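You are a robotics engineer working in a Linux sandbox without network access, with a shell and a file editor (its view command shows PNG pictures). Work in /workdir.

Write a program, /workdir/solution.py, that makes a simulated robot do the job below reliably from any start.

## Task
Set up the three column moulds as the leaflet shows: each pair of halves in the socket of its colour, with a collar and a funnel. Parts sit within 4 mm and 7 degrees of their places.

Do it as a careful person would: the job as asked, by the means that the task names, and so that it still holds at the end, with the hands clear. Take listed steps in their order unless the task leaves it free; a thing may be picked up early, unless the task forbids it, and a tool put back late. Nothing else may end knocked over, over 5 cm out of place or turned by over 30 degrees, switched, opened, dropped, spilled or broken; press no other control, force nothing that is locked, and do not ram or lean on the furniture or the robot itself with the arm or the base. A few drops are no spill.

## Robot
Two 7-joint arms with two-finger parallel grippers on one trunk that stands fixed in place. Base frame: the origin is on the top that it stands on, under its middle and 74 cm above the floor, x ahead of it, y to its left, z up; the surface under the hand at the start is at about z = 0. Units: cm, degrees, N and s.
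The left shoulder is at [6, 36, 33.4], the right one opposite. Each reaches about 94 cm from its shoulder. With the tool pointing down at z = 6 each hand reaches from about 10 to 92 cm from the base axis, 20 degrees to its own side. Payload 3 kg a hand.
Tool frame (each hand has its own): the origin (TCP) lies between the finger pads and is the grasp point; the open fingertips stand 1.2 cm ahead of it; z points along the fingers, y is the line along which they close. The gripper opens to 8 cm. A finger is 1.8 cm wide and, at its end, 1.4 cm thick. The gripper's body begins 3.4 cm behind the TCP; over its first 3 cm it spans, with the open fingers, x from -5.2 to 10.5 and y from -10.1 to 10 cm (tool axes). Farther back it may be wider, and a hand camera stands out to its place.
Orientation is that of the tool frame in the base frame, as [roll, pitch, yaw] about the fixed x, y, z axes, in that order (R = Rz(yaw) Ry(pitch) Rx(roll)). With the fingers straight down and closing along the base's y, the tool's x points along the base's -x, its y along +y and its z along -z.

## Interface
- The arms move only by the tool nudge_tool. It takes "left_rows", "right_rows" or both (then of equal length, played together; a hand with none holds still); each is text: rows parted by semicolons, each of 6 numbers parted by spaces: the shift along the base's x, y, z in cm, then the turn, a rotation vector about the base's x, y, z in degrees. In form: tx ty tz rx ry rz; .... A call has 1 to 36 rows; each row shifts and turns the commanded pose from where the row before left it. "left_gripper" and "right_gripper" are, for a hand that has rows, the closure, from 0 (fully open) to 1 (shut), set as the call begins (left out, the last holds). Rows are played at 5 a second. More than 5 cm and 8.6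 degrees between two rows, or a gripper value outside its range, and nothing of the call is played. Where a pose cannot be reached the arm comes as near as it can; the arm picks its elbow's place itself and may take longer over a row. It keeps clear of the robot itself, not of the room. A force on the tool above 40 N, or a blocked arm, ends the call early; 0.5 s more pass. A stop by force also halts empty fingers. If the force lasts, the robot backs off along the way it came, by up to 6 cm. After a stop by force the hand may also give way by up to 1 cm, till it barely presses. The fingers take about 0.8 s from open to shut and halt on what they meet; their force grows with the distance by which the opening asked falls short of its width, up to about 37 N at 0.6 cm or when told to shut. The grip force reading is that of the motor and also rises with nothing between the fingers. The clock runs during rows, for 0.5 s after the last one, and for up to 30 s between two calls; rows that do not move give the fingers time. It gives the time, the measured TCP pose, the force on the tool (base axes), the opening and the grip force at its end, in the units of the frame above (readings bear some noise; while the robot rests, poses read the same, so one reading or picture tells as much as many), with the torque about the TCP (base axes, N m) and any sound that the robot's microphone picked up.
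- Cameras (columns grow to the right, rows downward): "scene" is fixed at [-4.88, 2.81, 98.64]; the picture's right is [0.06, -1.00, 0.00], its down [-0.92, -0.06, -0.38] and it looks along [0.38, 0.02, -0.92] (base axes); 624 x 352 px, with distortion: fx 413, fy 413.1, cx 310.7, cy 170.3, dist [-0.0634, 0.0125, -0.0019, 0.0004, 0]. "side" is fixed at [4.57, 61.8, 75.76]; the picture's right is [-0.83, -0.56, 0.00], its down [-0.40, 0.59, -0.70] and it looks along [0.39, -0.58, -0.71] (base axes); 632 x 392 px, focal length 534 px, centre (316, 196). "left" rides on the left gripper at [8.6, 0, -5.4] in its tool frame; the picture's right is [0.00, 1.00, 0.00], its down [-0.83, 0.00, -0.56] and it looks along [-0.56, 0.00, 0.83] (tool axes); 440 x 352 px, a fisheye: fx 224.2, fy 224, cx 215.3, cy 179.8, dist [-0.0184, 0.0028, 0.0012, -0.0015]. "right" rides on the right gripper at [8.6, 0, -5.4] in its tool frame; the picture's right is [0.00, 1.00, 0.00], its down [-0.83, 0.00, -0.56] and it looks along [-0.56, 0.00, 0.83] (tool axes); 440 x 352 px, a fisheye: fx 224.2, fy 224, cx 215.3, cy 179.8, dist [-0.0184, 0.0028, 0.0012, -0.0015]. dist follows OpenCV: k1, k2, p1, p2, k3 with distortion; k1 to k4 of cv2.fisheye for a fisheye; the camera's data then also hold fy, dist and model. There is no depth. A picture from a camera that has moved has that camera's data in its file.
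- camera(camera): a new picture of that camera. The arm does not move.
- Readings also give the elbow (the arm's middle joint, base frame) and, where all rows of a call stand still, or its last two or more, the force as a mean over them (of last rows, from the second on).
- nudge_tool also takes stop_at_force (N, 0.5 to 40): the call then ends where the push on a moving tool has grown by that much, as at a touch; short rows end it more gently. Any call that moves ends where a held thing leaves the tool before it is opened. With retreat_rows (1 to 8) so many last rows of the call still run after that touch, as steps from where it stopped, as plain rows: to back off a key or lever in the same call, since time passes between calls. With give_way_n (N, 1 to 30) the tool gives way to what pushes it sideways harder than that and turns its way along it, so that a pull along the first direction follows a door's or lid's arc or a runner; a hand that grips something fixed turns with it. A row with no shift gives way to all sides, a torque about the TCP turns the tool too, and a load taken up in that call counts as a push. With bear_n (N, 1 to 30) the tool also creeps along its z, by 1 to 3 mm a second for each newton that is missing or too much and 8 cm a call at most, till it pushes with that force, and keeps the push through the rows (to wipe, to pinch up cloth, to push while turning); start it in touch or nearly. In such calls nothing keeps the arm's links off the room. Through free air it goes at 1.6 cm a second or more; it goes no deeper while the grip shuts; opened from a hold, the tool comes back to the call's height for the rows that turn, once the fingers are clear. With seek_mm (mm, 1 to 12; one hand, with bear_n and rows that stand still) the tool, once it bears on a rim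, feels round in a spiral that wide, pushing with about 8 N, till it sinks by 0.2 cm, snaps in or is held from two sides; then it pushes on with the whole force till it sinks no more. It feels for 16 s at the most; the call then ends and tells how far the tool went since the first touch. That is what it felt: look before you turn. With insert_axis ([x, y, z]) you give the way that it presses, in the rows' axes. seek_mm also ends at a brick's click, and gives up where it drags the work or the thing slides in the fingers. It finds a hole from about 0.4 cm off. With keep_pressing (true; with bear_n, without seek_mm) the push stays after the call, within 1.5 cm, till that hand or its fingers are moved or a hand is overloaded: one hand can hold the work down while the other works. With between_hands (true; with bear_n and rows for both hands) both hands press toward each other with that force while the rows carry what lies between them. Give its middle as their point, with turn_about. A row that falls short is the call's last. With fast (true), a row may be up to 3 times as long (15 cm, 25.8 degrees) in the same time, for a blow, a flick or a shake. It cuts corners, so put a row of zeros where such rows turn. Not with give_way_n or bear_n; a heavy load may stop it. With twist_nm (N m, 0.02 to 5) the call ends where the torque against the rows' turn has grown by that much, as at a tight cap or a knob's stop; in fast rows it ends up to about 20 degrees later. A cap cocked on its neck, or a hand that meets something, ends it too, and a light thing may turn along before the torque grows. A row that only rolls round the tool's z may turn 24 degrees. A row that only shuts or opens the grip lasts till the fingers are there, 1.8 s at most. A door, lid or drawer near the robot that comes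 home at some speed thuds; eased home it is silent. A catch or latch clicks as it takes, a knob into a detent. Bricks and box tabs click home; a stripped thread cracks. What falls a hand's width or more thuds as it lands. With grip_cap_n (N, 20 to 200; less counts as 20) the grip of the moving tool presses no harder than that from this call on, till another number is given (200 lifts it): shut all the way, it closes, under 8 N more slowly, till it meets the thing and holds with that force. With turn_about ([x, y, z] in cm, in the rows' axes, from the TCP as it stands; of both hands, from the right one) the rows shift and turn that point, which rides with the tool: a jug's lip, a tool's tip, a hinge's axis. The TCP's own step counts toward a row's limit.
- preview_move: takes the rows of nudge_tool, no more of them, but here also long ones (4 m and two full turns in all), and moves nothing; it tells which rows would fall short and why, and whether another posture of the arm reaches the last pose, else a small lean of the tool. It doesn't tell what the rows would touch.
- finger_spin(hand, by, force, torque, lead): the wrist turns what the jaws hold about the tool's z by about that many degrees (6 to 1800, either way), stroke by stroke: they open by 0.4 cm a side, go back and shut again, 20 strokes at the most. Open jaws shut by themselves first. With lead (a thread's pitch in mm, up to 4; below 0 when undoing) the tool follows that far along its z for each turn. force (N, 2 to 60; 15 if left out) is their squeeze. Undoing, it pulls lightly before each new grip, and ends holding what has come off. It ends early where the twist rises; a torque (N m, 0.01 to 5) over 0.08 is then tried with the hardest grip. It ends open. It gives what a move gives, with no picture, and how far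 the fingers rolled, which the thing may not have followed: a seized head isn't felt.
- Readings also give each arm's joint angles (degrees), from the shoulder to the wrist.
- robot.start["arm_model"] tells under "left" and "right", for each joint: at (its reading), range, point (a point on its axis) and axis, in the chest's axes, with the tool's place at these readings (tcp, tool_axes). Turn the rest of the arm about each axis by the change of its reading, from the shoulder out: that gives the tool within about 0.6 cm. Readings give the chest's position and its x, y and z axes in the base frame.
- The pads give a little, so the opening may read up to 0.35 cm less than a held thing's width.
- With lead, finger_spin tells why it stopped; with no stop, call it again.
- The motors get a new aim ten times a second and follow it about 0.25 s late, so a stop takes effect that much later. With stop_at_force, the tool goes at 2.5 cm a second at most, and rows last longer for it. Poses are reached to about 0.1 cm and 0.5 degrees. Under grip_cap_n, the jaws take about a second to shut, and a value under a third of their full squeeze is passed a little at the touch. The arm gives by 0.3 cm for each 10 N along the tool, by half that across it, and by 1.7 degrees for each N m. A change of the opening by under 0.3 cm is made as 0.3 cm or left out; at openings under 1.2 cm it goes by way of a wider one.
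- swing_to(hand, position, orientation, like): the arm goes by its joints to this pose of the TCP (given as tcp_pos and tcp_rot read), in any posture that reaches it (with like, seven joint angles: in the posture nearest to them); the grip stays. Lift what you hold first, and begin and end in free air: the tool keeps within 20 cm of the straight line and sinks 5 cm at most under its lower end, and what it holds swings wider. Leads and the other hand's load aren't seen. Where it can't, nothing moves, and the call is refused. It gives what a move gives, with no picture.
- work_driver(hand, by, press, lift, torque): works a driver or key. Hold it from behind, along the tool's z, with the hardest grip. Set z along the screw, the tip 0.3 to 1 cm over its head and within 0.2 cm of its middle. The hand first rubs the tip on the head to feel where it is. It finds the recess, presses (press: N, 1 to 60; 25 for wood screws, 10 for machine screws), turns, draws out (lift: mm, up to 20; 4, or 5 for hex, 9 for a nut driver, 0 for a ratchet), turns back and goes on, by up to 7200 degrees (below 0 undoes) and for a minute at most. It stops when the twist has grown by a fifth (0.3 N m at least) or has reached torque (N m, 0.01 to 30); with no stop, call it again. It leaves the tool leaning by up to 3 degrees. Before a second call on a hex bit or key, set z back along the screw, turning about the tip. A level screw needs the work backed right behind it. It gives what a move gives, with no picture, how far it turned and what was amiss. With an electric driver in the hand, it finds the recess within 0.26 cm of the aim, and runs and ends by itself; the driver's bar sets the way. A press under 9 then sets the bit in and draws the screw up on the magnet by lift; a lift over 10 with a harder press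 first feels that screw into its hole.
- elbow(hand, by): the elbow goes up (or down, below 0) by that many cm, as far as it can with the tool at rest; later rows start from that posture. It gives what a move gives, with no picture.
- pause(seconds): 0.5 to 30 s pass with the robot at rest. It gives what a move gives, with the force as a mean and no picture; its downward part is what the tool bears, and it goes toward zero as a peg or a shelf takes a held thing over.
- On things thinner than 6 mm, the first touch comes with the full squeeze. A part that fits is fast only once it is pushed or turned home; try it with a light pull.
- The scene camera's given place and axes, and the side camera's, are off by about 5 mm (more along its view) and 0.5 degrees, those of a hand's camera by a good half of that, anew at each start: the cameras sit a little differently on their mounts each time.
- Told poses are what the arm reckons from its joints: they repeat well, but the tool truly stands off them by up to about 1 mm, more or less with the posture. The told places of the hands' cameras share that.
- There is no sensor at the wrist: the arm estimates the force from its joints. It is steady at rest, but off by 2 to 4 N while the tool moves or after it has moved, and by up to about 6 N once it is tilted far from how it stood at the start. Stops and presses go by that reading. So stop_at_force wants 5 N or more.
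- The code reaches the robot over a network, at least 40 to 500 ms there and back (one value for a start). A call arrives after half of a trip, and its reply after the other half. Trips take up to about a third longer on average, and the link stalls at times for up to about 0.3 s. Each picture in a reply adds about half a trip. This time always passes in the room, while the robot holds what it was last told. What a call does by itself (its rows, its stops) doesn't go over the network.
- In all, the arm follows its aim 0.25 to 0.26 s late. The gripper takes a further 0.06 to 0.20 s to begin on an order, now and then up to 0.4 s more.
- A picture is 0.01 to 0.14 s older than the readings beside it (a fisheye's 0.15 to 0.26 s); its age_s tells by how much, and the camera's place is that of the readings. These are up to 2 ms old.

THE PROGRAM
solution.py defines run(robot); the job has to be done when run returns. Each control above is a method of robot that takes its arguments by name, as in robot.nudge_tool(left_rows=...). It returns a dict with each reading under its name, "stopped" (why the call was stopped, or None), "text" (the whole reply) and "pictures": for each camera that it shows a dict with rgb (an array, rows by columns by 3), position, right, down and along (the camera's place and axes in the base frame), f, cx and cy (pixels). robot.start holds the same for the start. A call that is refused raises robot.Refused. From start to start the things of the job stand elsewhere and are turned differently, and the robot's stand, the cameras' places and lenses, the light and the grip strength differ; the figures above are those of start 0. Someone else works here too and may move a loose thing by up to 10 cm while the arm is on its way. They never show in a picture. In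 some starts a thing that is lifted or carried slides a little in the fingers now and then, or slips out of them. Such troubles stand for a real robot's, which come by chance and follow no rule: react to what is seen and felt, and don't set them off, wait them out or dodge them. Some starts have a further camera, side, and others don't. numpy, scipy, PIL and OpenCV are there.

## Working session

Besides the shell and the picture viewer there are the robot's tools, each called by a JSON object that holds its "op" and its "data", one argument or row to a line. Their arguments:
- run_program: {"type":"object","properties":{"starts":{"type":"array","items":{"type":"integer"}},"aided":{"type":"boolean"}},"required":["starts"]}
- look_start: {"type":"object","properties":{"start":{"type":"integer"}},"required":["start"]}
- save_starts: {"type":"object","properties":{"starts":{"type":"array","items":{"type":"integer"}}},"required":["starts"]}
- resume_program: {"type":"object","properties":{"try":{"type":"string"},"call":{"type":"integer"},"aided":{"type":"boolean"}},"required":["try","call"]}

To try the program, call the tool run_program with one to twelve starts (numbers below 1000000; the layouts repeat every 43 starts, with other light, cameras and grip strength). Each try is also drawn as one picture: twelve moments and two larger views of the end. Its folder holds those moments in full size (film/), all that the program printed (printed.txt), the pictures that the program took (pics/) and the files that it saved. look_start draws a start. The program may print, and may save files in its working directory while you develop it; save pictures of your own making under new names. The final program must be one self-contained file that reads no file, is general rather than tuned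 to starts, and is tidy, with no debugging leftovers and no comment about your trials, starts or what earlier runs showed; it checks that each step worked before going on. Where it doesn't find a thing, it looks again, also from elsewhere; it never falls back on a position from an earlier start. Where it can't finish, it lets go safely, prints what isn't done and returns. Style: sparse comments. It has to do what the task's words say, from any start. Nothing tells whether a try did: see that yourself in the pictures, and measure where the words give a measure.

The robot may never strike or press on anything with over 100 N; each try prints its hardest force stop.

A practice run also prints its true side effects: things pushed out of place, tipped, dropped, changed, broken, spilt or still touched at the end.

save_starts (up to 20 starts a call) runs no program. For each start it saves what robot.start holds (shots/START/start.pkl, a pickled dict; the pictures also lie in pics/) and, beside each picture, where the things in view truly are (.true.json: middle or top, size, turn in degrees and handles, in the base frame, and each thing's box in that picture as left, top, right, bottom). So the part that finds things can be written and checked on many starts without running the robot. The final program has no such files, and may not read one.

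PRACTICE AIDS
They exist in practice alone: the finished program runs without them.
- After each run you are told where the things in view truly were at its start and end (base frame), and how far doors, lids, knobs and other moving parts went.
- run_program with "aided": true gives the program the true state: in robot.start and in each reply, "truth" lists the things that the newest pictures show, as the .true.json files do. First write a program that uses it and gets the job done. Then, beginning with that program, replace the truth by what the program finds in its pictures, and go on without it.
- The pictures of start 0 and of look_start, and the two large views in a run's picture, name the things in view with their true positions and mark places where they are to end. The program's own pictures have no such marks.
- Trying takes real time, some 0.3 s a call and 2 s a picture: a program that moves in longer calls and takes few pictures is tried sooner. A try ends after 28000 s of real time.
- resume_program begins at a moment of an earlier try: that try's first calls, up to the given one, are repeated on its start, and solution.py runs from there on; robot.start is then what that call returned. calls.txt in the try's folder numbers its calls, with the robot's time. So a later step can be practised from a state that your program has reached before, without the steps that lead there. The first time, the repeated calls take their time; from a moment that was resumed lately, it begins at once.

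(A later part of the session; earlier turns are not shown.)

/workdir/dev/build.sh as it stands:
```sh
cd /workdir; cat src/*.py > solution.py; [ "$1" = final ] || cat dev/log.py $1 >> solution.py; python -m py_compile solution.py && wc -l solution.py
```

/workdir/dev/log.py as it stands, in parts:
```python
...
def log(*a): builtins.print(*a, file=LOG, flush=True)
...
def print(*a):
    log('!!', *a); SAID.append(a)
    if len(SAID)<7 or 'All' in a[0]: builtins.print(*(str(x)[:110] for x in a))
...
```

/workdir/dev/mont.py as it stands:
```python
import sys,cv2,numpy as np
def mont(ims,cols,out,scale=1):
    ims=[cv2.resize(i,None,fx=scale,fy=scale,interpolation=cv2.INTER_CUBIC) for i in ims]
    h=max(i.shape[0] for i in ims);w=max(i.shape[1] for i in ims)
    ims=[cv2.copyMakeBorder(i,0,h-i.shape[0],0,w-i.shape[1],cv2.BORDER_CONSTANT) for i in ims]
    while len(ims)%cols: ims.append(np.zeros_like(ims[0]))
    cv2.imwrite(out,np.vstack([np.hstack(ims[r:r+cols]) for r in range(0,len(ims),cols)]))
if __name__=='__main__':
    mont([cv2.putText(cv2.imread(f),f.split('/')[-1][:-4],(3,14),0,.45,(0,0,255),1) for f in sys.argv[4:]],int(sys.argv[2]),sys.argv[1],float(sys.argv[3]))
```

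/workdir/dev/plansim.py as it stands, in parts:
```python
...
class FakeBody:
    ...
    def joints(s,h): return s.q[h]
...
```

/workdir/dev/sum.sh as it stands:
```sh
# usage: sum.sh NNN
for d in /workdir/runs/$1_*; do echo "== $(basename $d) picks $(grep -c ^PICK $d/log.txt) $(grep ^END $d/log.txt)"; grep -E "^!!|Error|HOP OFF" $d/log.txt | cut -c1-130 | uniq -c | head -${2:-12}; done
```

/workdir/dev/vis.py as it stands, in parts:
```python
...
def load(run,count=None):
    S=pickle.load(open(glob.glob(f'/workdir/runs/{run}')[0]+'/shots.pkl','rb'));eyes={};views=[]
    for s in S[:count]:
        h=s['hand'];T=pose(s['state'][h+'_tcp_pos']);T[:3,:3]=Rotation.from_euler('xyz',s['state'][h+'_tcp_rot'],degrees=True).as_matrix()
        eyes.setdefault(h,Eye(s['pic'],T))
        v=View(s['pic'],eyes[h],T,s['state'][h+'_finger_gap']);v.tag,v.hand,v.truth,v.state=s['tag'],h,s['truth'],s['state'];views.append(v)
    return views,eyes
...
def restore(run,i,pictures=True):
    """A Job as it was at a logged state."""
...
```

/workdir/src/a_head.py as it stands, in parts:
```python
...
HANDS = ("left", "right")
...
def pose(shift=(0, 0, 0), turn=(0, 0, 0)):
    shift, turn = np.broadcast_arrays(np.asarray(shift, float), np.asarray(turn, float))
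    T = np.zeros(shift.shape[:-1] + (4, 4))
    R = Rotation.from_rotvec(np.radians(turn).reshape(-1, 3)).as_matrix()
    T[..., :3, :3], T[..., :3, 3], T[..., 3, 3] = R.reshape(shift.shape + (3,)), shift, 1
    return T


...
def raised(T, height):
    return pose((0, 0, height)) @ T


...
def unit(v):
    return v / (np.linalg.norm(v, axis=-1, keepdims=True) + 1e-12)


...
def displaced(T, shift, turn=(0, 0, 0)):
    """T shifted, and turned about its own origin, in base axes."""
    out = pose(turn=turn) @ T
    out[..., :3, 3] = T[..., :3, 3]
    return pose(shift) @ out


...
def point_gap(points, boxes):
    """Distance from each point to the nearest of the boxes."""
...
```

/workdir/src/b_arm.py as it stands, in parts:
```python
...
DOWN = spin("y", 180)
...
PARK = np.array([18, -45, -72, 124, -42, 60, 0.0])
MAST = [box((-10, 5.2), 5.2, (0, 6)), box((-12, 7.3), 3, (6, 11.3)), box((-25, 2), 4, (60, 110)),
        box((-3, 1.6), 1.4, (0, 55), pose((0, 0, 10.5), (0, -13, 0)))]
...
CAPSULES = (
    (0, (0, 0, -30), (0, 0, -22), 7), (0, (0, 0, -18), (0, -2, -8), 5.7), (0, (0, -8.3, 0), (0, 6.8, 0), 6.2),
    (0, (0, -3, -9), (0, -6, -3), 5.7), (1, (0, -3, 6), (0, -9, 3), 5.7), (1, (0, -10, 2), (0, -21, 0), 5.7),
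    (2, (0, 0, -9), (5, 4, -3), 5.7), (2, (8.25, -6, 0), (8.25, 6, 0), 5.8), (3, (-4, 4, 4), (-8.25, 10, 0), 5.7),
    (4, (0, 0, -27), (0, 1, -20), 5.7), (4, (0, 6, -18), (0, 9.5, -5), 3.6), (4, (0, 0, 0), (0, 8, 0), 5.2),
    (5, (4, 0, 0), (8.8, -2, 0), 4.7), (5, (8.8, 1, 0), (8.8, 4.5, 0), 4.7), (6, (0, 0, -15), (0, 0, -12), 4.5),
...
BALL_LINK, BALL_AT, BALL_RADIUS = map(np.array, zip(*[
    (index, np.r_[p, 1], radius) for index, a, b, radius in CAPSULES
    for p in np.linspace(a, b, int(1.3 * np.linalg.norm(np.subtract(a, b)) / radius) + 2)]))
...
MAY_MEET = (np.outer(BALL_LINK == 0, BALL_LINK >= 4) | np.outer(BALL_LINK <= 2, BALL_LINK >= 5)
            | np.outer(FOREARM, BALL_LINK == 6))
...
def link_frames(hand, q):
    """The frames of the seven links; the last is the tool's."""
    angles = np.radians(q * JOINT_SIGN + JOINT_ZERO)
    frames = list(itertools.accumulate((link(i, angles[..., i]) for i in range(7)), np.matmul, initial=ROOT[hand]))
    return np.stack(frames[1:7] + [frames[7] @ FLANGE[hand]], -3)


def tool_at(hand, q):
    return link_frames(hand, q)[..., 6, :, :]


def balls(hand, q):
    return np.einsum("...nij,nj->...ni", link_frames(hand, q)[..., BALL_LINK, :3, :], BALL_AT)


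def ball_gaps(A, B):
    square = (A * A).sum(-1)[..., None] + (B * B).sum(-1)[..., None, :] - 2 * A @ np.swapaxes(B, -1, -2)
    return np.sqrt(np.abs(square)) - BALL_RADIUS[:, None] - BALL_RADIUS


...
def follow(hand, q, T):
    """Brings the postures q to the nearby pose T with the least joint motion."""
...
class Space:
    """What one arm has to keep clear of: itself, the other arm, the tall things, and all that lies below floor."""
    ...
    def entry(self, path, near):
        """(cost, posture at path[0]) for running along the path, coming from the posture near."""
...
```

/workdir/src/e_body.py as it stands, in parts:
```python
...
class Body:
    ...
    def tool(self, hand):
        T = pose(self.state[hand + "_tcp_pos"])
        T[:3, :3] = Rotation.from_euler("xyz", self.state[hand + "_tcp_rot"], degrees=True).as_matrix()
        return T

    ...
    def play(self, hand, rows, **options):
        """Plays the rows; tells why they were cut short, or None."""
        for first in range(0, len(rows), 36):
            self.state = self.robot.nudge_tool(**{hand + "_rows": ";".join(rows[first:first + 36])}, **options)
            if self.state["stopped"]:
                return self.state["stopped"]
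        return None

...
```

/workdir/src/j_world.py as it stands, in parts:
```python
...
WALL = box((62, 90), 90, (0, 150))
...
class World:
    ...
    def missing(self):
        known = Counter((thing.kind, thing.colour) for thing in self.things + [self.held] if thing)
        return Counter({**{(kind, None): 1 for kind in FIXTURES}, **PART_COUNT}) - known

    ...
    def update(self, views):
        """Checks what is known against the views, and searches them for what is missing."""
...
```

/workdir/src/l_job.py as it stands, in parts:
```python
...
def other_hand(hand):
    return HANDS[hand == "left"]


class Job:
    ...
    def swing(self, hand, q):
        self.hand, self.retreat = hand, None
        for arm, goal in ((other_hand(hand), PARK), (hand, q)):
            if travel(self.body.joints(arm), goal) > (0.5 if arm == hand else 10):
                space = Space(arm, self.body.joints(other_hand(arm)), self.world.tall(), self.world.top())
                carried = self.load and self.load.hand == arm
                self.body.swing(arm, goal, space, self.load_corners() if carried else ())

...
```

```bash
cd /workdir; sh dev/sum.sh 018 10
```

```text
== 018_start12 picks 21 END real 1895
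      7 !! Setback: the left hand did not get there: it fell short
      1 !! Setback: the funnel did not stay where it was put
      1 !! Setback: the right hand did not get there: it fell short
      1 !! All three moulds are set up.
== 018_start15 picks 19 END real 2059
      2 !! Setback: the left hand did not get there: it fell short
      2 !! Setback: the fingers did not get round the funnel
      4 !! Setback: the funnel cannot be made out in the fingers
      1   HOP OFF [ 77.4  -0.7 -13.  134.2  -0.5  46.5   4.6] [106.93  -0.91 -42.51 134.07  -0.84  46.6    5.  ]
      1 !! All three moulds are set up.
== 018_start19 picks 17 END real 1460
      1 !! Setback: the green half is not where it was
      3 !! Setback: the right hand did not get there: stopped in row 5 (right hand): the held thing left the tool; the commanded pose is n
      1 !! All three moulds are set up.
== 018_start22 picks 13 END real 1334
      1   HOP OFF [ 37.6  -1.5   8.7 119.6 -50.3  32.5 -79.3] [ 13.91  -1.76  32.18 119.73 -49.43  32.17 -79.54]
      1 !! All three moulds are set up.
== 018_start32 picks 14 END real 1377
      1   HOP OFF [ 36.9  -1.4   9.3 119.6 -50.2  32.5 -79.3] [ 13.87  -1.71  32.22 119.64 -49.48  32.31 -79.58]
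      1   HOP OFF [ 47.1  -2.5  24.6 142.2  10.2  37.6 -74.4] [ 34.12  -2.77  37.65 142.18  11.59  37.77 -75.25]
      1 !! Setback: the funnel did not stay where it was put
      1 !! All three moulds are set up.
== 018_start35 picks 19 END real 1336
      2 !! Setback: the right hand did not get there: stopped in row 3 (right hand): the held thing left the tool; the commanded pose is n
      3 !! Setback: the left hand did not get there: it fell short
      1 !! All three moulds are set up.
== 018_start41 picks 17 END real 1531
      1   HOP OFF [ 37.2  -1.6   9.  119.8 -50.6  32.3 -78.7] [ 13.87  -1.81  32.22 119.77 -49.39  32.17 -79.49]
      1 !! Setback: the right hand did not get there: stopped in row 5 (right hand): the held thing left the tool; the commanded pose is n
      1   HOP OFF [ 52.8  -1.9 -13.5 148.3  -0.8  33.4 -49.2] [ 40.9   -1.89  -1.45 148.37  -0.07  33.5  -50.08]
      1 !! All three moulds are set up.
== 018_start6 picks 0 
      1   HOP OFF [  24.6   -1.4   46.4  147.7   -0.4   33.9 -111.8] [  40.58   -0.99   30.22  147.59   -1.44   34.01 -111.  ]
```

```bash
cd /workdir; (dmesg 2>/dev/null | grep -i -E "oom|killed" | tail -3); tail -3 runs/018_start6/log.txt | cut -c1-160; tail -3 runs/018_start6/printed.txt; tail -2 runs/018_start6/calls.txt | cut -c1-120; cat > tmp/mem.py <<'E'
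import sys; sys.path.insert(0,'dev')
import resource,tracemalloc
from vis import *
def rss(): return resource.getrusage(resource.RUSAGE_SELF).ru_maxrss//1024
print('loaded',rss())
job,views,S=restore('018_start22',0,False)
views,eyes=load('018_start22',16)
for h in S['eyes']: eyes[h].T=S['eyes'][h]
print('views',rss())
import vis
for name in ('evidence','find_fixture','likely_poses'):
    def mk(f,name):
        def g(*a):
            tracemalloc.reset_peak(); b=tracemalloc.get_traced_memory()[0]; t=time.time(); r=f(*a); print(name,a[0] if isinstance(a[0],str) else '','base',b>>20,'peak',tracemalloc.get_traced_memory()[1]>>20,round(time.time()-t,1)); return r
        return g
    setattr(vis,name,mk(getattr(vis,name),name))
tracemalloc.start()
w=World(); w.update(views); print(w.missing(),rss())
E
OMP_NUM_THREADS=1 python tmp/mem.py
```

```text
  shot 15 scan<first_look t116.5 right [20.62, 3.01, 17.18] gap 8.01
    follow 5  leaflet [52.02 -0.62  0.  ] yaw -92.6 tilt 0.0 s0.63  ERR [ 0.22 -0.02  0.  ] y0.4 true tilt 0
    follow 5  stand [20.51  5.99 -0.01] yaw 3.0 tilt 0.0 s0.92  ERR [-0.09 -0.01  0.  ] y-0.0 true tilt 0
70 116.5 s pause
71 116.5 s camera
loaded 89
views 272
evidence  base 0 peak 272 3.0
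find_fixture stand base 34 peak 50 1.3
find_fixture leaflet base 35 peak 50 1.0
find_fixture tray base 35 peak 42 1.1
find_fixture rack base 35 peak 42 1.1
evidence  base 0 peak 272 3.0
likely_poses half base 48 peak 278 0.4
likely_poses half base 48 peak 374 0.7
likely_poses half base 48 peak 428 0.9
likely_poses collar base 49 peak 1063 2.4
likely_poses funnel base 49 peak 248 0.2
Counter({('half', 'green'): 1}) 1407
```

```bash
cd /workdir && for r in 12 35; do echo == $r; grep -E "^PICK|^GOAL|^!!|MOVE FAILED" runs/018_start$r/log.txt | cut -c1-260 | tail -42 | grep -B2 -A1 -E "MOVE FAILED" | grep -v "^--" | head -30; done
```

```text
== 12
GOAL yellow [27.9  -1.8  13.21] tilt 0.0 lean 0.0 0.0s
PICK ('funnel', 'purple') left funnel [ 18.77 -34.96   1.84] yaw -108.2 tilt 61.2 s0.82  w 4.840894325339053 at [-0.86  0.77  0.95] lean 72.0 20.0 34.6s
  MOVE FAILED [19.41, -35.4, 9.76] F[0.2, -0.2, -0.3] gap 5.74 margin 34  (array([-0.03, -0.03, -2.31]), array([-0.2 , -0.12,  0.13])) [ 36.7  65.4  54.9  82.1 -39.7  54.5 -69.9] time_s: 682.0
!! Setback: the left hand did not get there: it fell short
PICK ('funnel', 'purple') left funnel [ 18.78 -34.95   1.81] yaw -100.7 tilt 61.6 s0.81  w 4.923808974967652 at [-0.6   0.21  1.34] lean 77.0 20.0 39.8s
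  MOVE FAILED [18.67, -35.78, 16.32] F[0.2, 1.3, 1.4] gap 5.81 margin 47  (array([ 0.06,  0.02, -8.86]), array([ 0.14, -0.02,  0.02])) [ 38.9  51.9  48.7  89.  -26.1  46.9 -57.8] time_s: 726.4
!! Setback: the left hand did not get there: it fell short
PICK ('funnel', 'purple') left funnel [ 18.83 -34.94   1.82] yaw -95.6 tilt 61.8 s0.83  w 4.275583651385986 at [-1.28  0.95 -0.04] lean 80.0 20.0 59.1s
  MOVE FAILED [19.46, -34.21, 16.41] F[-0.9, -1.3, 0.8] gap 5.22 margin 58  (array([-0.01,  0.03, -8.72]), array([ 0.36, -0.37,  0.15])) [ 45.2  40.6  36.2 100.3 -16.2  31.5 -44.9] time_s: 769.1
!! Setback: the left hand did not get there: it fell short
PICK ('funnel', 'purple') left funnel [ 18.81 -34.92   1.86] yaw -85.6 tilt 60.8 s0.80  w 4.68355346437754 at [-0.68  1.3   0.91] lean 69.0 20.0 37.7s
  MOVE FAILED [19.81, -35.54, 9.44] F[0.9, 1.5, 0.8] gap 5.59 margin 28  (array([ 0.01, -0.04, -2.08]), array([-0.  , -0.06,  0.23])) [ 36.6  70.9  59.8  76.  -43.9  63.  -79.2] time_s: 813.8
!! Setback: the left hand did not get there: it fell short
PICK ('funnel', 'purple') left funnel [ 18.8  -34.98   1.8 ] yaw -80.3 tilt 61.6 s0.78  w 1.8945284538211338 at [-2.13 -1.03  1.51] lean 70.0 20.0 28.9s
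  MOVE FAILED [17.06, -34.92, 16.3] F[-0.2, -0.2, 1.0] gap 2.81 margin 40  (array([ 0.04, -0.02, -8.8 ]), array([ 0.06,  0.1 , -0.01])) [ 36.3  58.7  57.9  84.2 -35.7  59.7 -75.7] time_s: 857.0
!! Setback: the left hand did not get there: it fell short
PICK ('funnel', 'purple') left funnel [ 18.78 -34.94   1.84] yaw -72.2 tilt 61.4 s0.78  w 4.860519248818233 at [-0.62  1.52  0.57] lean 75.0 20.0 31.6s
  MOVE FAILED [19.9, -35.05, 9.43] F[0.3, 0.0, -0.4] gap 5.77 margin 38  (array([ 0.08, -0.05, -1.86]), array([-0.07,  0.09,  0.14])) [ 37.5  61.4  50.1  86.2 -34.7  47.5 -63.9] time_s: 900.7
!! Setback: the left hand did not get there: it fell short
PICK ('funnel', 'purple') left funnel [ 18.84 -34.92   1.93] yaw -67.1 tilt 61.8 s0.84  w 4.770228879329526 at [-1.08  1.02  1.21] lean 79.0 20.0 41.4s
  MOVE FAILED [19.13, -35.35, 16.31] F[0.2, 0.3, 0.4] gap 5.66 margin 51  (array([ 0.04, -0.03, -8.84]), array([-0.12,  0.11,  0.1 ])) [ 40.4  47.7  44.3  93.4 -21.6  40.4 -51.5] time_s: 942.5
!! Setback: the left hand did not get there: it fell short
!! Setback: the funnel did not stay where it was put
PICK ('funnel', 'purple') right funnel [ 30.75 -46.72   1.62] yaw 138.3 tilt 62.0 s0.80  w 4.554718719359373 at [-1.12 -0.07  0.6 ] lean 42.0 20.0 45.2s
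  MOVE FAILED [30.66, -46.84, 7.9] F[0.0, -1.4, 1.5] gap 4.44 margin -0  (array([ 0.04,  0.08, 13.44]), array([0., 0., 0.])) [ -94.6    2.6   64.7  162.8 -164.5    4.6 -187.2] time_s: 1106.4
!! Setback: the right hand did not get there: it fell short
== 35
GOAL green [27.86 -6.35  6.7 ] tilt 0.0 lean 1.0 0.0s
PICK ('half', 'yellow') right yellow half [16.84 23.96  6.3 ] yaw 90.0 tilt 0.0 s0.70  w 4.0 at [0.   0.2  5.19] lean 10.0 10.0 2.0s
  MOVE FAILED [16.66, 23.92, 13.93] F[-0.4, 0.7, -0.8] gap 1.29 margin 61 stopped in row 3 (right hand): the held thing left the tool; (array([0.01, 0.  , 0.01]), array([0., 0., 0.])) [ 49.2  29.7  30.2 112.7  -6.5  43.7 -99.2] time_s: 249.5
!! Setback: the right hand did not get there: stopped in row 3 (right hand): the held thing left the tool; the commanded pose is now the measured one
PICK ('half', 'yellow') right yellow half [16.95 23.97  6.3 ] yaw 89.5 tilt 0.0 s0.70  w 4.0 at [0.   0.2  5.19] lean 10.0 10.0 1.9s
  MOVE FAILED [16.72, 23.9, 13.9] F[-1.6, -0.1, -0.4] gap 0.0 margin 61 stopped in row 3 (right hand): the held thing left the tool; (array([0.11, 0.04, 0.01]), array([0., 0., 0.])) [ 50.5  29.4  28.9 112.7  -6.4  43.5 -98.5] time_s: 277.5
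!! Setback: the right hand did not get there: stopped in row 3 (right hand): the held thing left the tool; the commanded pose is now the measured one
GOAL yellow [25.59  1.91 13.2 ] tilt 0.0 lean 0.0 0.0s
PICK ('funnel', 'purple') left funnel [ 16.94 -27.3    2.6 ] yaw -4.2 tilt 0.0 s0.55  w 4.65 at [0.  0.  1.7] lean 10.0 10.0 2.4s
  MOVE FAILED [16.95, -27.31, 10.09] F[1.1, -1.3, 0.7] gap 5.68 margin 56  (array([ 0.04, -0.03, -2.9 ]), array([-0.  , -0.  , -0.27])) [ 39.7  43.1  41.5 107.2 -27.3  39.5 -60.3] time_s: 783.3
!! Setback: the left hand did not get there: it fell short
PICK ('funnel', 'purple') left funnel [ 16.9  -27.28   2.6 ] yaw -4.2 tilt 0.0 s0.50  w 4.65 at [0.  0.  1.7] lean 20.0 20.0 2.3s
  MOVE FAILED [17.07, -27.2, 9.23] F[-0.2, 1.4, 1.2] gap 5.68 margin 52  (array([-0.07, -0.01, -1.94]), array([-0.32, -0.13, -0.05])) [ 57.1  34.5  22.1 116.3   8.9  18.7 -58.1] time_s: 804.5
!! Setback: the left hand did not get there: it fell short
PICK ('funnel', 'purple') left funnel [ 16.89 -27.2    2.1 ] yaw -3.5 tilt 6.9 s0.62  w 4.65 at [0.  0.  1.7] lean 20.0 13.0 4.4s
PICK ('funnel', 'purple') left funnel [ 16.15 -27.81   1.9 ] yaw -15.4 tilt 15.3 s0.64  w 4.65 at [0.  0.  1.7] lean 10.0 25.0 4.5s
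  MOVE FAILED [16.97, -27.39, 10.14] F[0.8, 1.8, 0.9] gap 5.68 margin 60  (array([-0.02, -0.02, -2.95]), array([-0.2 , -0.3 ,  0.06])) [ 49.2  38.7  31.2 107.1 -14.2  38.5 -72.5] time_s: 833.7
!! Setback: the left hand did not get there: it fell short
```

```bash
cd /workdir && cat > tmp/lim3.py <<'E'
import sys,re; sys.path.insert(0,'dev')
from vis import *
CAP=np.array([i for i,(index,a,b,radius) in enumerate(CAPSULES) for p in range(int(1.3*np.linalg.norm(np.subtract(a,b))/radius)+2)])
for r in (12,35,15):
  for l in open(f'runs/018_start{r}/log.txt'):
    if 'MOVE FAILED' in l and 'stopped' not in l:
        q=np.array(re.findall(r'\)\) \[(.*?)\]',l)[0].split(),float); p=np.array(eval(re.findall(r'\[.*?\]',l)[0]))
        hand=min(HANDS,key=lambda h:np.linalg.norm(tool_at(h,q)[:3,3]-p)); B=balls(hand,q); O=balls(other_hand(hand),PARK)
        g=ball_gaps(B,O); i,j=np.unravel_index(g.argmin(),g.shape); F=link_frames(other_hand(hand),PARK)[0]
        print(r,hand,CAP[i],CAP[j],round(g.min(),1),'ball',B[i],'in link0',np.linalg.solve(F,np.r_[B[i],1])[:3])
E
python tmp/lim3.py; python - <<'E'
import cv2,sys
sys.path.insert(0,'/workdir/dev')
from mont import mont
mont([cv2.imread('/workdir/runs/018_start35/film/'+f) for f in sorted(__import__('os').listdir('/workdir/runs/018_start35/film'))[:1]]+[cv2.imread('/workdir/shots/%d/pics/000_%s.png'%a) for a in ((0,'scene'),(24,'side'),(16,'side'))],2,'/workdir/tmp/a.png',1.2)
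E
```

```text
12 left 11 2 3.8 ball [ 17.74 -23.95  30.65] in link0 [14.88  7.83 -2.75]
12 left 11 2 2.5 ball [ 15.88 -23.01  36.29] in link0 [13.41  9.3   2.89]
12 left 11 2 2.3 ball [ 13.83 -20.16  34.89] in link0 [12.34 12.64  1.49]
12 left 11 2 4.2 ball [ 18.78 -25.4   31.02] in link0 [15.44  6.13 -2.38]
12 left 11 2 2.3 ball [ 15.68 -23.84  37.46] in link0 [12.96  8.57  4.06]
12 left 11 2 4.1 ball [ 17.52 -22.95  29.85] in link0 [14.99  8.85 -3.55]
12 left 11 2 2.5 ball [ 15.36 -21.97  35.72] in link0 [13.24 10.45  2.32]
12 right 2 2 52.8 ball [ -2.27 -35.33  33.4 ] in link0 [14.18 70.4   0.  ]
35 left 11 2 4.6 ball [ 12.78 -16.41  30.91] in link0 [12.5  16.53 -2.49]
35 left 11 2 3.6 ball [ 10.26 -16.54  29.51] in link0 [10.07 17.19 -3.89]
35 left 11 2 2.8 ball [ 11.74 -17.91  31.42] in link0 [11.05 15.43 -1.98]
15 left 7 2 24.5 ball [-0.63  5.16 43.76] in link0 [ 6.42 41.19 10.36]
15 left 7 2 25.6 ball [-1.79  5.85 44.93] in link0 [ 5.53 42.21 11.53]
```

View /workdir/tmp/a.png

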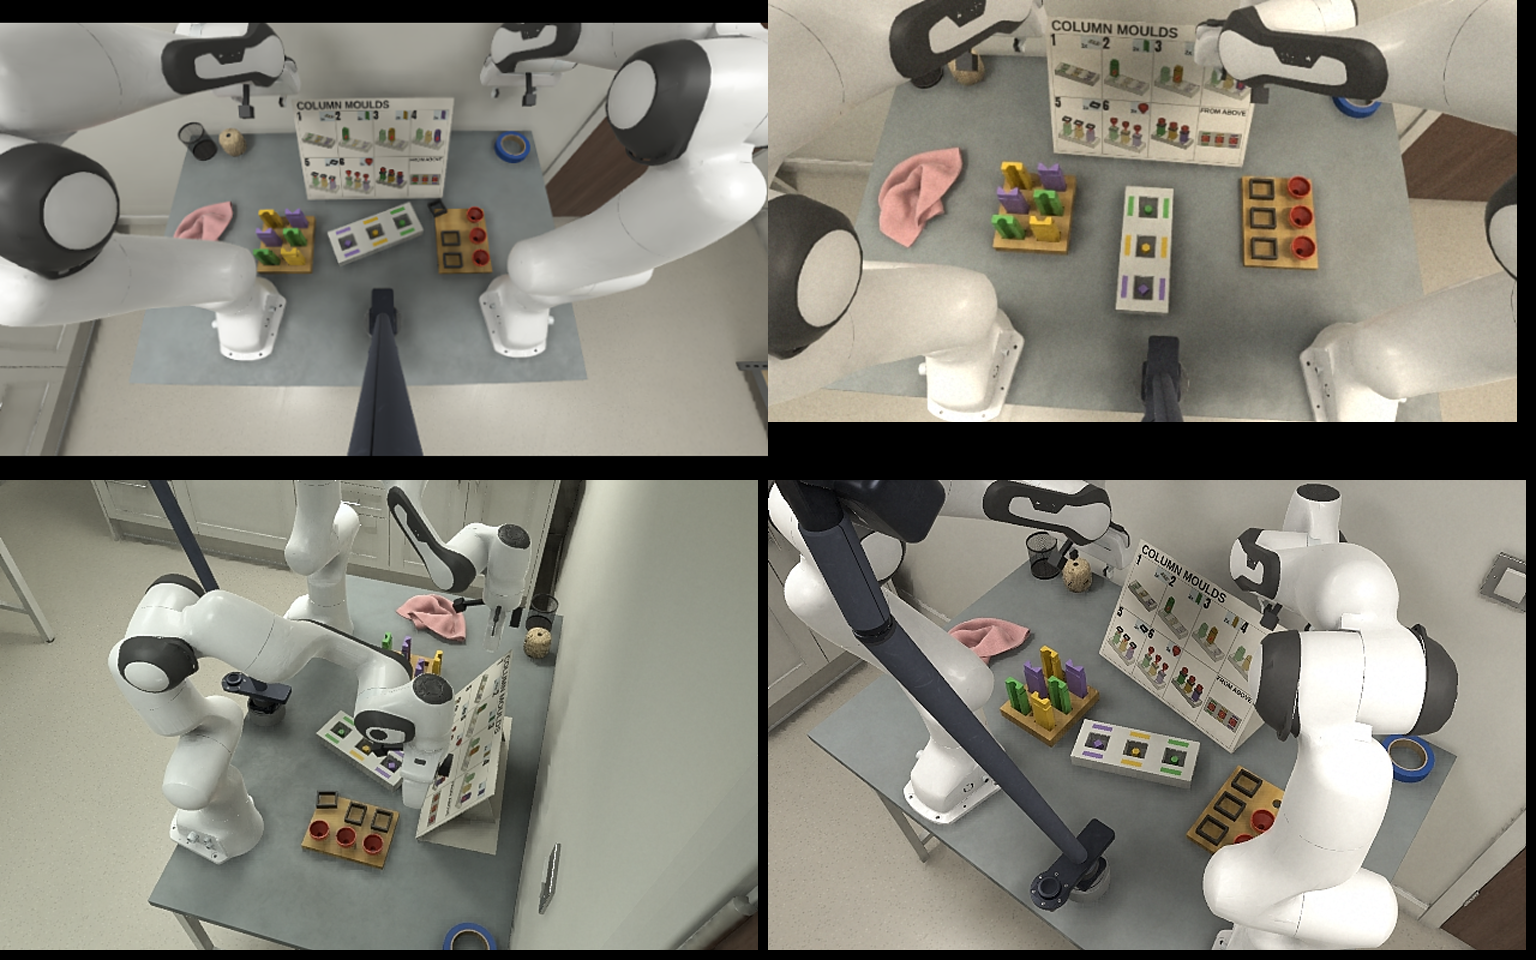

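```bash
cd /workdir && cat > tmp/lim3.py <<'E'
import sys,re; sys.path.insert(0,'dev')
from vis import *
CAP=np.array([i for i,(index,a,b,radius) in enumerate(CAPSULES) for p in range(int(1.3*np.linalg.norm(np.subtract(a,b))/radius)+2)])
for r in (12,35,15):
  L=open(f'runs/018_start{r}/log.txt').read().split('\n')
  for n,l in enumerate(L):
    if 'MOVE FAILED' in l and 'stopped' not in l:
        q=np.array(re.findall(r'\)\) \[(.*?)\]',l)[0].split(),float); p=np.array(eval(re.findall(r'\[.*?\]',l)[0])); d=np.array(eval(re.findall(r'array\((\[.*?\])',l)[0]))
        hand=min(HANDS,key=lambda h:np.linalg.norm(tool_at(h,q)[:3,3]-p)); O=balls(other_hand(hand),PARK); T=tool_at(hand,q); out=[]; qq=q[None]
        for k in range(0,8):
            qq=follow(hand,qq,displaced(T,unit(d)*k*1.25))[0]; B=balls(hand,qq[0]); g=ball_gaps(B,O); i,j=np.unravel_index(g.argmin(),g.shape); out.append(f'{CAP[i]}/{CAP[j]} {g.min():.1f}')
        sp=Space(hand,PARK,[WALL],5); B=balls(hand,q[None])
        print(r,hand,p,d[2],out,'own',ball_gaps(B,B)[:,MAY_MEET].min().round(1),'mast',(point_gap(B,MAST)-BALL_RADIUS).min().round(1))
        print('    ',[x[:150] for x in L[n+1:n+14] if 'row' in x or 'would' in x][:1])
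E
python tmp/lim3.py; grep -A12 -m1 "MOVE FAILED" runs/018_start15/log.txt | cut -c1-200
```

```text
12 left [ 19.41 -35.4    9.76] -2.31 ['11/2 3.8', '11/2 4.0', '18/0 4.3', '18/0 4.3', '18/0 4.4', '18/0 4.2', '18/0 4.2', '18/0 4.3'] own 18.2 mast 19.8
     []
12 left [ 18.67 -35.78  16.32] -8.86 ['11/2 2.5', '11/2 2.3', '11/2 2.3', '11/2 2.3', '11/2 2.4', '18/0 2.6', '18/0 2.8', '18/0 2.6'] own 18.5 mast 15.0
     []
12 left [ 19.46 -34.21  16.41] -8.72 ['11/2 2.3', '11/2 2.3', '11/2 2.3', '11/2 2.5', '18/0 2.7', '15/0 2.4', '15/0 2.1', '15/0 1.8'] own 18.0 mast 10.8
     []
12 left [ 19.81 -35.54   9.44] -2.08 ['11/2 4.2', '11/2 4.4', '11/2 4.7', '11/2 5.1', '18/0 5.2', '18/0 5.1', '18/0 5.1', '18/0 5.3'] own 17.5 mast 21.4
     []
12 left [ 17.06 -34.92  16.3 ] -8.8 ['11/2 2.3', '11/2 2.0', '11/2 1.8', '11/2 1.7', '11/2 1.7', '11/2 1.8', '11/2 2.1', '18/0 2.4'] own 17.8 mast 17.3
     []
12 left [ 19.9  -35.05   9.43] -1.86 ['11/2 4.1', '18/0 4.4', '18/0 4.3', '18/0 4.4', '18/0 4.5', '18/0 4.5', '18/0 4.5', '15/0 4.7'] own 18.6 mast 18.6
     []
12 left [ 19.13 -35.35  16.31] -8.84 ['11/2 2.5', '11/2 2.4', '11/2 2.4', '11/2 2.4', '18/0 2.5', '18/0 2.6', '15/0 2.4', '15/0 2.1'] own 18.4 mast 13.6
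     []
12 right [ 30.66 -46.84   7.9 ] 13.44 ['2/2 52.8', '2/2 53.2', '2/2 50.9', '2/2 48.9', '2/2 47.5', '2/2 46.7', '2/2 46.4', '2/2 46.4'] own 1.0 mast 23.8
     []
35 left [ 16.95 -27.31  10.09] -2.9 ['11/2 4.6', '15/0 4.8', '15/0 4.6', '15/0 4.4', '15/0 4.4', '15/0 4.4', '15/0 4.5', '15/0 4.4'] own 18.4 mast 13.1
     []
35 left [ 17.07 -27.2    9.23] -1.94 ['11/2 3.6', '11/2 3.9', '11/2 4.3', '11/2 4.8', '18/0 4.8', '18/0 4.7', '18/0 4.7', '18/0 4.8'] own 17.3 mast 7.0
     []
35 left [ 16.97 -27.39  10.14] -2.95 ['11/2 2.8', '11/2 3.0', '11/2 3.4', '11/2 3.8', '15/0 4.1', '15/0 4.1', '15/0 4.1', '15/0 4.0'] own 18.3 mast 9.4
     []
15 left [22.83 41.15 19.16] -5.21 ['7/2 24.5', '7/2 24.8', '7/2 25.1', '7/2 25.4', '7/2 25.8', '7/2 26.2', '7/2 26.6', '7/2 27.0'] own 2.1 mast 0.7
     []
15 left [22.75 41.06 20.71] -6.44 ['7/2 25.6', '7/2 26.0', '7/2 26.3', '7/2 26.7', '7/2 27.2', '7/2 27.7', '7/2 28.2', '7/2 28.9'] own 1.9 mast 0.5
     []
  MOVE FAILED [22.83, 41.15, 19.16] F[-0.4, -0.4, -0.3] gap 4.99 margin 0  (array([ 0.04, -0.09, -5.21]), array([ 0.24, -0.06,  0.22])) [-59.2 -68.3  62.  173.7  40.2  86.4 -48.5] time_s: 190.0
left_tcp_pos: [22.83, 41.15, 19.16]
left_tcp_rot: [179.0, -24.5, -178.9]
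left_ft_force: [-0.4, -0.4, -0.3]
left_moment: [0.22, 0.06, -0.1]
left_finger_gap: 4.99
left_grasp_force: 0.1
left_joint angles: [-59.2, -68.3, 62.0, 173.7, 40.2, 86.4, -48.5]
left_elbow: [-2.11, 8.3, 48.69]
left 
!! Setback: the left hand did not get there: it fell short
state 1
  grip 8 [25.84, 41.16, 29.97] F[-1.0, 0.3, 1.0] gap 8.0 margin 3  0.0
```

```bash
cd /workdir && cat > tmp/lim4.py <<'E'
import sys,re; sys.path.insert(0,'dev')
from vis import *
CAP=np.array([i for i,(index,a,b,radius) in enumerate(CAPSULES) for p in range(int(1.3*np.linalg.norm(np.subtract(a,b))/radius)+2)])
for r in (12,35):
  for i,S in enumerate(pickle.load(open(f'runs/018_start{r}/states.pkl','rb'))):
    if S['name']=='recover' and S['hand']=='left':
        st=S['state']; q,o=np.array(st['left_joint angles']),np.array(st['right_joint angles']); B,O=balls('left',q),balls('right',o); g=ball_gaps(B,O)
        print(r,i,o,st['left_tcp_pos'],st['left_tcp_rot'],{c:round(g[CAP==c].min(),1) for c in range(8,19)})
print(st.keys())
E
python tmp/lim4.py | sed 's/np.float64//g; s/np.int64//g'; ls runs/018_start35/pics | tail -3; grep -n "783.3\|804.5" runs/018_start35/calls.txt
```

```text
12 23 [ 17.4 -43.6 -71.9 124.1 -40.4  59.2  -1. ] [19.41, -35.4, 9.76] [178.8, 16.7, 16.3] {8: (28.9), 9: (21.5), 10: (6.8), 11: (3.7), 12: (8.0), 13: (8.6), 14: (6.4), 15: (5.2), 16: (6.7), 17: (11.8), 18: (4.4)}
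12 25 [ 17.4 -43.6 -71.9 124.1 -40.4  59.2  -1. ] [18.67, -35.78, 16.32] [178.5, 18.6, 32.7] {8: (29.7), 9: (21.9), 10: (6.8), 11: (2.5), 12: (6.9), 13: (8.1), 14: (5.8), 15: (4.1), 16: (5.2), 17: (11.2), 18: (3.7)}
12 27 [ 17.4 -43.6 -71.9 124.1 -40.4  59.2  -1. ] [19.46, -34.21, 16.41] [175.8, 19.5, 50.1] {8: (29.5), 9: (21.6), 10: (6.7), 11: (2.3), 12: (7.0), 13: (8.0), 14: (6.5), 15: (3.6), 16: (4.9), 17: (11.6), 18: (3.9)}
12 29 [ 17.4 -43.6 -71.9 124.1 -40.4  59.2  -1. ] [19.81, -35.54, 9.44] [179.8, 17.1, 6.7] {8: (28.9), 9: (21.5), 10: (7.0), 11: (4.2), 12: (8.3), 13: (9.0), 14: (6.9), 15: (5.9), 16: (7.4), 17: (12.3), 18: (5.1)}
12 31 [ 17.4 -43.6 -71.9 124.1 -40.4  59.2  -1. ] [17.06, -34.92, 16.3] [178.1, 16.0, 8.4] {8: (29.7), 9: (21.8), 10: (6.8), 11: (2.2), 12: (5.3), 13: (6.5), 14: (4.2), 15: (3.5), 16: (4.1), 17: (9.8), 18: (3.6)}
12 33 [ 17.4 -43.6 -71.9 124.1 -40.4  59.2  -1. ] [19.9, -35.05, 9.43] [178.5, 17.5, 24.8] {8: (28.9), 9: (21.6), 10: (7.1), 11: (4.1), 12: (8.7), 13: (9.3), 14: (6.9), 15: (4.9), 16: (6.8), 17: (11.9), 18: (4.3)}
12 35 [ 17.4 -43.5 -71.9 124.1 -40.3  59.2  -1. ] [19.13, -35.35, 16.31] [178.2, 19.6, 41.6] {8: (29.7), 9: (21.9), 10: (6.8), 11: (2.5), 12: (7.3), 13: (8.5), 14: (6.2), 15: (3.8), 16: (5.1), 17: (11.4), 18: (3.7)}
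12 38 [ 17.4 -43.5 -71.9 124.1 -40.3  59.1  -1.1] [32.5, -43.15, 22.22] [-171.2, -9.4, -134.6] {8: (21.8), 9: (16.3), 10: (7.5), 11: (6.6), 12: (14.6), 13: (15.8), 14: (13.6), 15: (11.1), 16: (10.9), 17: (9.6), 18: (15.5)}
35 29 [ 17.6 -44.1 -71.9 124.1 -40.9  59.3  -0.6] [16.95, -27.31, 10.09] [-180.0, 10.0, 26.0] {8: (30.0), 9: (22.3), 10: (8.8), 11: (4.6), 12: (6.1), 13: (6.0), 14: (6.3), 15: (5.2), 16: (6.3), 17: (11.8), 18: (4.8)}
35 31 [ 17.5 -44.  -71.9 124.1 -40.9  59.3  -0.6] [17.07, -27.2, 9.23] [-179.7, 19.8, 55.8] {8: (27.0), 9: (19.7), 10: (6.3), 11: (3.5), 12: (8.6), 13: (8.7), 14: (8.2), 15: (5.8), 16: (7.7), 17: (12.6), 18: (4.9)}
35 34 [ 17.6 -44.  -71.9 124.1 -40.9  59.3  -0.6] [16.97, -27.39, 10.14] [-179.7, 10.2, 22.1] {8: (28.1), 9: (20.5), 10: (6.6), 11: (2.7), 12: (6.2), 13: (6.1), 14: (6.2), 15: (4.9), 16: (6.0), 17: (11.7), 18: (4.6)}
dict_keys(['stopped', 'time_s', 'left_tcp_pos', 'left_tcp_rot', 'left_ft_force', 'left_moment', 'left_finger_gap', 'left_grasp_force', 'left_joint angles', 'left_elbow', 'left hand out of reach, approached as far as the arm can', 'right_tcp_pos', 'right_tcp_rot', 'right_ft_force', 'right_moment', 'right_finger_gap', 'right_grasp_force', 'right_joint angles', 'right_elbow', "left joints allow a turn about the tool's z of", 'chest position', 'chest axes', 'head pan, tilt'])
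663_left.png
666_left.json
666_left.png
530:530 783.3 s nudge_tool
544:544 804.5 s nudge_tool
```

```bash
cd /workdir && python - <<'E'
import pickle
for r in (12,35,15):
  for i,S in enumerate(pickle.load(open(f'runs/018_start{r}/states.pkl','rb'))):
    if S['name']=='recover': print(r,i,[v for k,v in S['state'].items() if 'out of reach' in k], S['state'].get('head pan, tilt'))
E
```

```text
12 23 ["row 7 (row 7: the arm would meet the robot's body; short by 2.3 cm and 0.0 degrees)"] None
12 25 ["row 4 (row 4: the arm would meet the robot's body; short by 2.0 cm and 0.0 degrees)"] None
12 27 ["row 4 (row 4: the arm would meet the robot's body; short by 2.0 cm and 0.0 degrees)"] None
12 29 ["row 7 (row 7: the arm would meet the robot's body; short by 2.0 cm and 0.0 degrees)"] None
12 31 ["row 4 (row 4: the arm would meet the robot's body; short by 1.2 cm and 0.0 degrees)"] None
12 33 ["row 7 (row 7: the arm would meet the robot's body; short by 1.9 cm and 0.0 degrees)"] None
12 35 ["row 4 (row 4: the arm would meet the robot's body; short by 1.7 cm and 0.0 degrees)"] None
12 38 [] None
12 40 ['row 2 (row 2: joint 5 at its end (1 is at the shoulder); short by 2.0 cm and 0.0 degrees)'] None
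35 5 [] [-0.5, 67.3]
35 7 [] [-0.5, 67.3]
35 29 ["row 6 (row 6: the arm would meet the robot's body; short by 0.5 cm and 0.0 degrees)"] [-0.5, 67.3]
35 31 ["row 7 (row 7: the arm would meet the robot's body; short by 2.0 cm and 0.0 degrees)"] [-0.5, 67.3]
35 34 ["row 9 (row 9: the arm would meet the robot's body; short by 0.8 cm and 0.0 degrees)"] [-0.5, 67.3]
15 1 ["row 4 (row 4: the arm would meet the robot's body; short by 0.7 cm and 0.0 degrees)"] None
15 3 ["row 4 (row 4: the arm would meet the robot's body; short by 2.1 cm and 0.0 degrees)"] None
15 27 ["row 9 (row 9: the arm would meet the robot's body; short by 0.3 cm and 0.0 degrees)"] None
15 29 ["row 10 (row 10: the arm would meet the robot's body; short by 0.4 cm and 0.0 degrees)"] None
15 34 [] None
15 35 [] None
15 37 [] None
15 38 [] None
```

```bash
cd /workdir && cat > dev/e3.py <<'E'

def run(robot):
    import re
    job=Job(robot); b=job.body; out=[]; t0=time.time()
    for h in HANDS:
        b.play(h,b.rows(h,[raised(b.tool(h),42-b.tool(h)[2,3])],2.5))
    job.world.top=lambda but=None:13
    for hand,sy in (('left',-1),('right',1)):
      for a in (-30,0,20,40,60,80,100):
        d=np.array([np.cos(np.radians(a)),-sy*np.sin(np.radians(a)),0]); yaw=np.degrees(np.arctan2(d[1],d[0]))
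        T=pose(np.array([6,36*sy,24])+d*21,(0,0,yaw+180))@DOWN
        sp=Space(hand,PARK,[WALL],5); q=sp.entry([T],b.joints(hand))[1]
        if q is None: log('no',hand,a); continue
        try: job.swing(hand,q)
        except Setback as e: log(e); continue
        T=b.tool(hand)
        for z in (2,7,11):
            rows=[(0,0,z-T[2,3])]+[-d*.4]*35
            r=robot.preview_move(**{hand+'_rows':';'.join(f'{x:.3f} {y:.3f} {w:.3f} 0 0 0' for x,y,w in rows)})
            m=re.search(r'\(row (\d+): (.*?); short by ([\d.]+)',r['text'])
            if m:
                k=int(m[1])-1; P=displaced(T,np.array((0,0,z-T[2,3]))-d*(.4*k-float(m[3]))); out.append((hand,P,m[2],b.joints(hand)))
                log(hand,a,z,'radius',round(np.linalg.norm(P[:2,3]-(6,36*sy)),1),P[:3,3],m[2])
            else: log(hand,a,z,r['text'][:80])
    pickle.dump(out,open('lim.pkl','wb'))
E
sh dev/build.sh dev/e3.py
```

```text
1930 solution.py
```

{"op": "run_program", "data": {
  "starts": [0],
  "aided": true
}}

```text
start 0: the program ran to its end; ended at 65 s after 65 calls; force stops 0; side effects: none; picture: runs/019_start0/film.png
truly, at the start (base frame, cm): column stand middle [25.8, 4.0, 1.7], turned 180.0 degrees; green column half middle [26.9, 31.1, 6.3], turned -90.0 degrees; green column half middle [32.5, 23.9, 6.3], turned -90.0 degrees; column collar middle [26.9, -19.9, 2.4], turned -90.0 degrees; pouring funnel middle [26.9, -27.3, 2.6], turned 90.0 degrees; yellow column half middle [26.9, 23.9, 6.3], turned 90.0 degrees; yellow column half middle [38.1, 31.1, 6.3], turned -90.0 degrees; column collar middle [33.5, -19.9, 2.4], turned -90.0 degrees; pouring funnel middle [33.5, -27.3, 2.6], turned 90.0 degrees; purple column half middle [32.5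, 31.1, 6.3], turned 90.0 degrees; purple column half middle [38.1, 23.9, 6.3], turned 90.0 degrees; column collar middle [40.1, -19.9, 2.4], turned -90.0 degrees; pouring funnel middle [40.1, -27.3, 2.6], turned 90.0 degrees; column mould leaflet middle [56.4, 4.5, 13.3], turned -92.0 degrees; funnel holder middle [33.5, -23.5, 0.8], turned -90.0 degrees; shell holder middle [32.5, 27.5, 1.4], turned -90.0 degrees
truly, at the end (base frame, cm): column stand middle [25.8, 4.0, 1.7], turned 180.0 degrees; green column half middle [26.9, 31.1, 6.3], turned -90.0 degrees; green column half middle [32.5, 23.9, 6.3], turned -90.0 degrees; column collar middle [26.9, -19.9, 2.4], turned -90.0 degrees; pouring funnel middle [26.9, -27.3, 2.6], turned 90.0 degrees; yellow column half middle [26.9, 23.9, 6.3], turned 90.0 degrees; yellow column half middle [38.1, 31.1, 6.3], turned -90.0 degrees; column collar middle [33.5, -19.9, 2.4], turned -90.0 degrees; pouring funnel middle [33.5, -27.3, 2.6], turned 90.0 degrees; purple column half middle [32.5, 31.1, 6.3], turned 90.0 degrees; purple column half middle [38.1, 23.9, 6.3], turned 90.0 degrees; column collar middle [40.1, -19.9, 2.4], turned -90.0 degrees; pouring funnel middle [40.1, -27.3, 2.6], turned 90.0 degrees; shell holder middle [32.5, 27.5, 1.4], turned -90.0 degrees
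```

```bash
cd /workdir && cat runs/019_start0/log.txt | cut -c1-120
```

```text
no left -30
left 0 2 radius 15.5 [ 21.47 -35.97   2.  ] the arm would meet the robot's body
left 0 7 radius 15.5 [ 21.47 -35.97   7.  ] the arm would meet the robot's body
left 0 11 radius 12.7 [ 18.67 -35.97  11.  ] the arm would meet the other arm
left 20 2 radius 15.8 [ 20.82 -30.64   2.  ] the arm would meet the robot's body
left 20 7 radius 15.9 [ 20.91 -30.61   7.  ] the arm would meet the other arm
left 20 11 radius 12.7 [ 17.91 -31.7   11.  ] the arm would meet the robot's body
left 40 2 radius 15.8 [ 18.09 -25.82   2.  ] the arm would meet the robot's body
left 40 7 radius 15.8 [ 18.09 -25.82   7.  ] the arm would meet the robot's body
left 40 11 radius 12.5 [ 15.56 -27.94  11.  ] the arm would meet the robot's body
left 60 2 radius 15.7 [ 13.83 -22.41   2.  ] the arm would meet the robot's body
left 60 7 radius 15.7 [ 13.83 -22.41   7.  ] the arm would meet the robot's body
left 60 11 radius 13.8 [ 12.88 -24.06  11.  ] the arm would meet the other arm
left 80 2 radius 15.5 [  8.72 -20.74   2.  ] the arm would meet the robot's body
left 80 7 radius 16.2 [  8.85 -20.05   7.  ] the arm would meet the other arm
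left 80 11 radius 16.7 [  8.93 -19.55  11.  ] the arm would meet the other arm
left 100 2 radius 15.5 [  3.3  -20.79   2.  ] the arm would meet the other arm
left 100 7 radius 18.5 [  2.77 -17.83   7.  ] the arm would meet the other arm
left 100 11 radius 19.1 [  2.67 -17.24  11.  ] the arm would meet the other arm
no right -30
right 0 2 radius 15.6 [21.59 35.94  2.  ] the arm would meet the other arm
right 0 7 radius 15.8 [21.79 35.94  7.  ] the arm would meet the robot's body
right 0 11 radius 13.0 [18.99 35.94 11.  ] the arm would meet the other arm
right 20 2 radius 15.7 [20.78 30.65  2.  ] the arm would meet the robot's body
right 20 7 radius 15.7 [20.78 30.65  7.  ] the arm would meet the other arm
right 20 11 radius 12.4 [17.68 31.78 11.  ] the arm would meet the other arm
right 40 2 radius 15.8 [18.11 25.8   2.  ] the arm would meet the robot's body
right 40 7 radius 15.8 [18.11 25.8   7.  ] the arm would meet the robot's body
right 40 11 radius 12.5 [15.58 27.92 11.  ] the arm would meet the other arm
right 60 2 radius 15.8 [13.92 22.35  2.  ] the arm would meet the robot's body
right 60 7 radius 15.8 [13.92 22.35  7.  ] the arm would meet the robot's body
right 60 11 radius 14.0 [13.02 23.91 11.  ] the arm would meet the other arm
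right 80 2 radius 15.5 [ 8.72 20.77  2.  ] the arm would meet the robot's body
right 80 7 radius 16.3 [ 8.86 19.98  7.  ] the arm would meet the other arm
right 80 11 radius 16.9 [ 8.97 19.39 11.  ] the arm would meet the other arm
right 100 2 radius 15.5 [ 3.31 20.77  2.  ] the arm would meet the other arm
right 100 7 radius 18.5 [ 2.78 17.81  7.  ] the arm would meet the other arm
right 100 11 radius 19.1 [ 2.68 17.22 11.  ] the arm would meet the other arm
```

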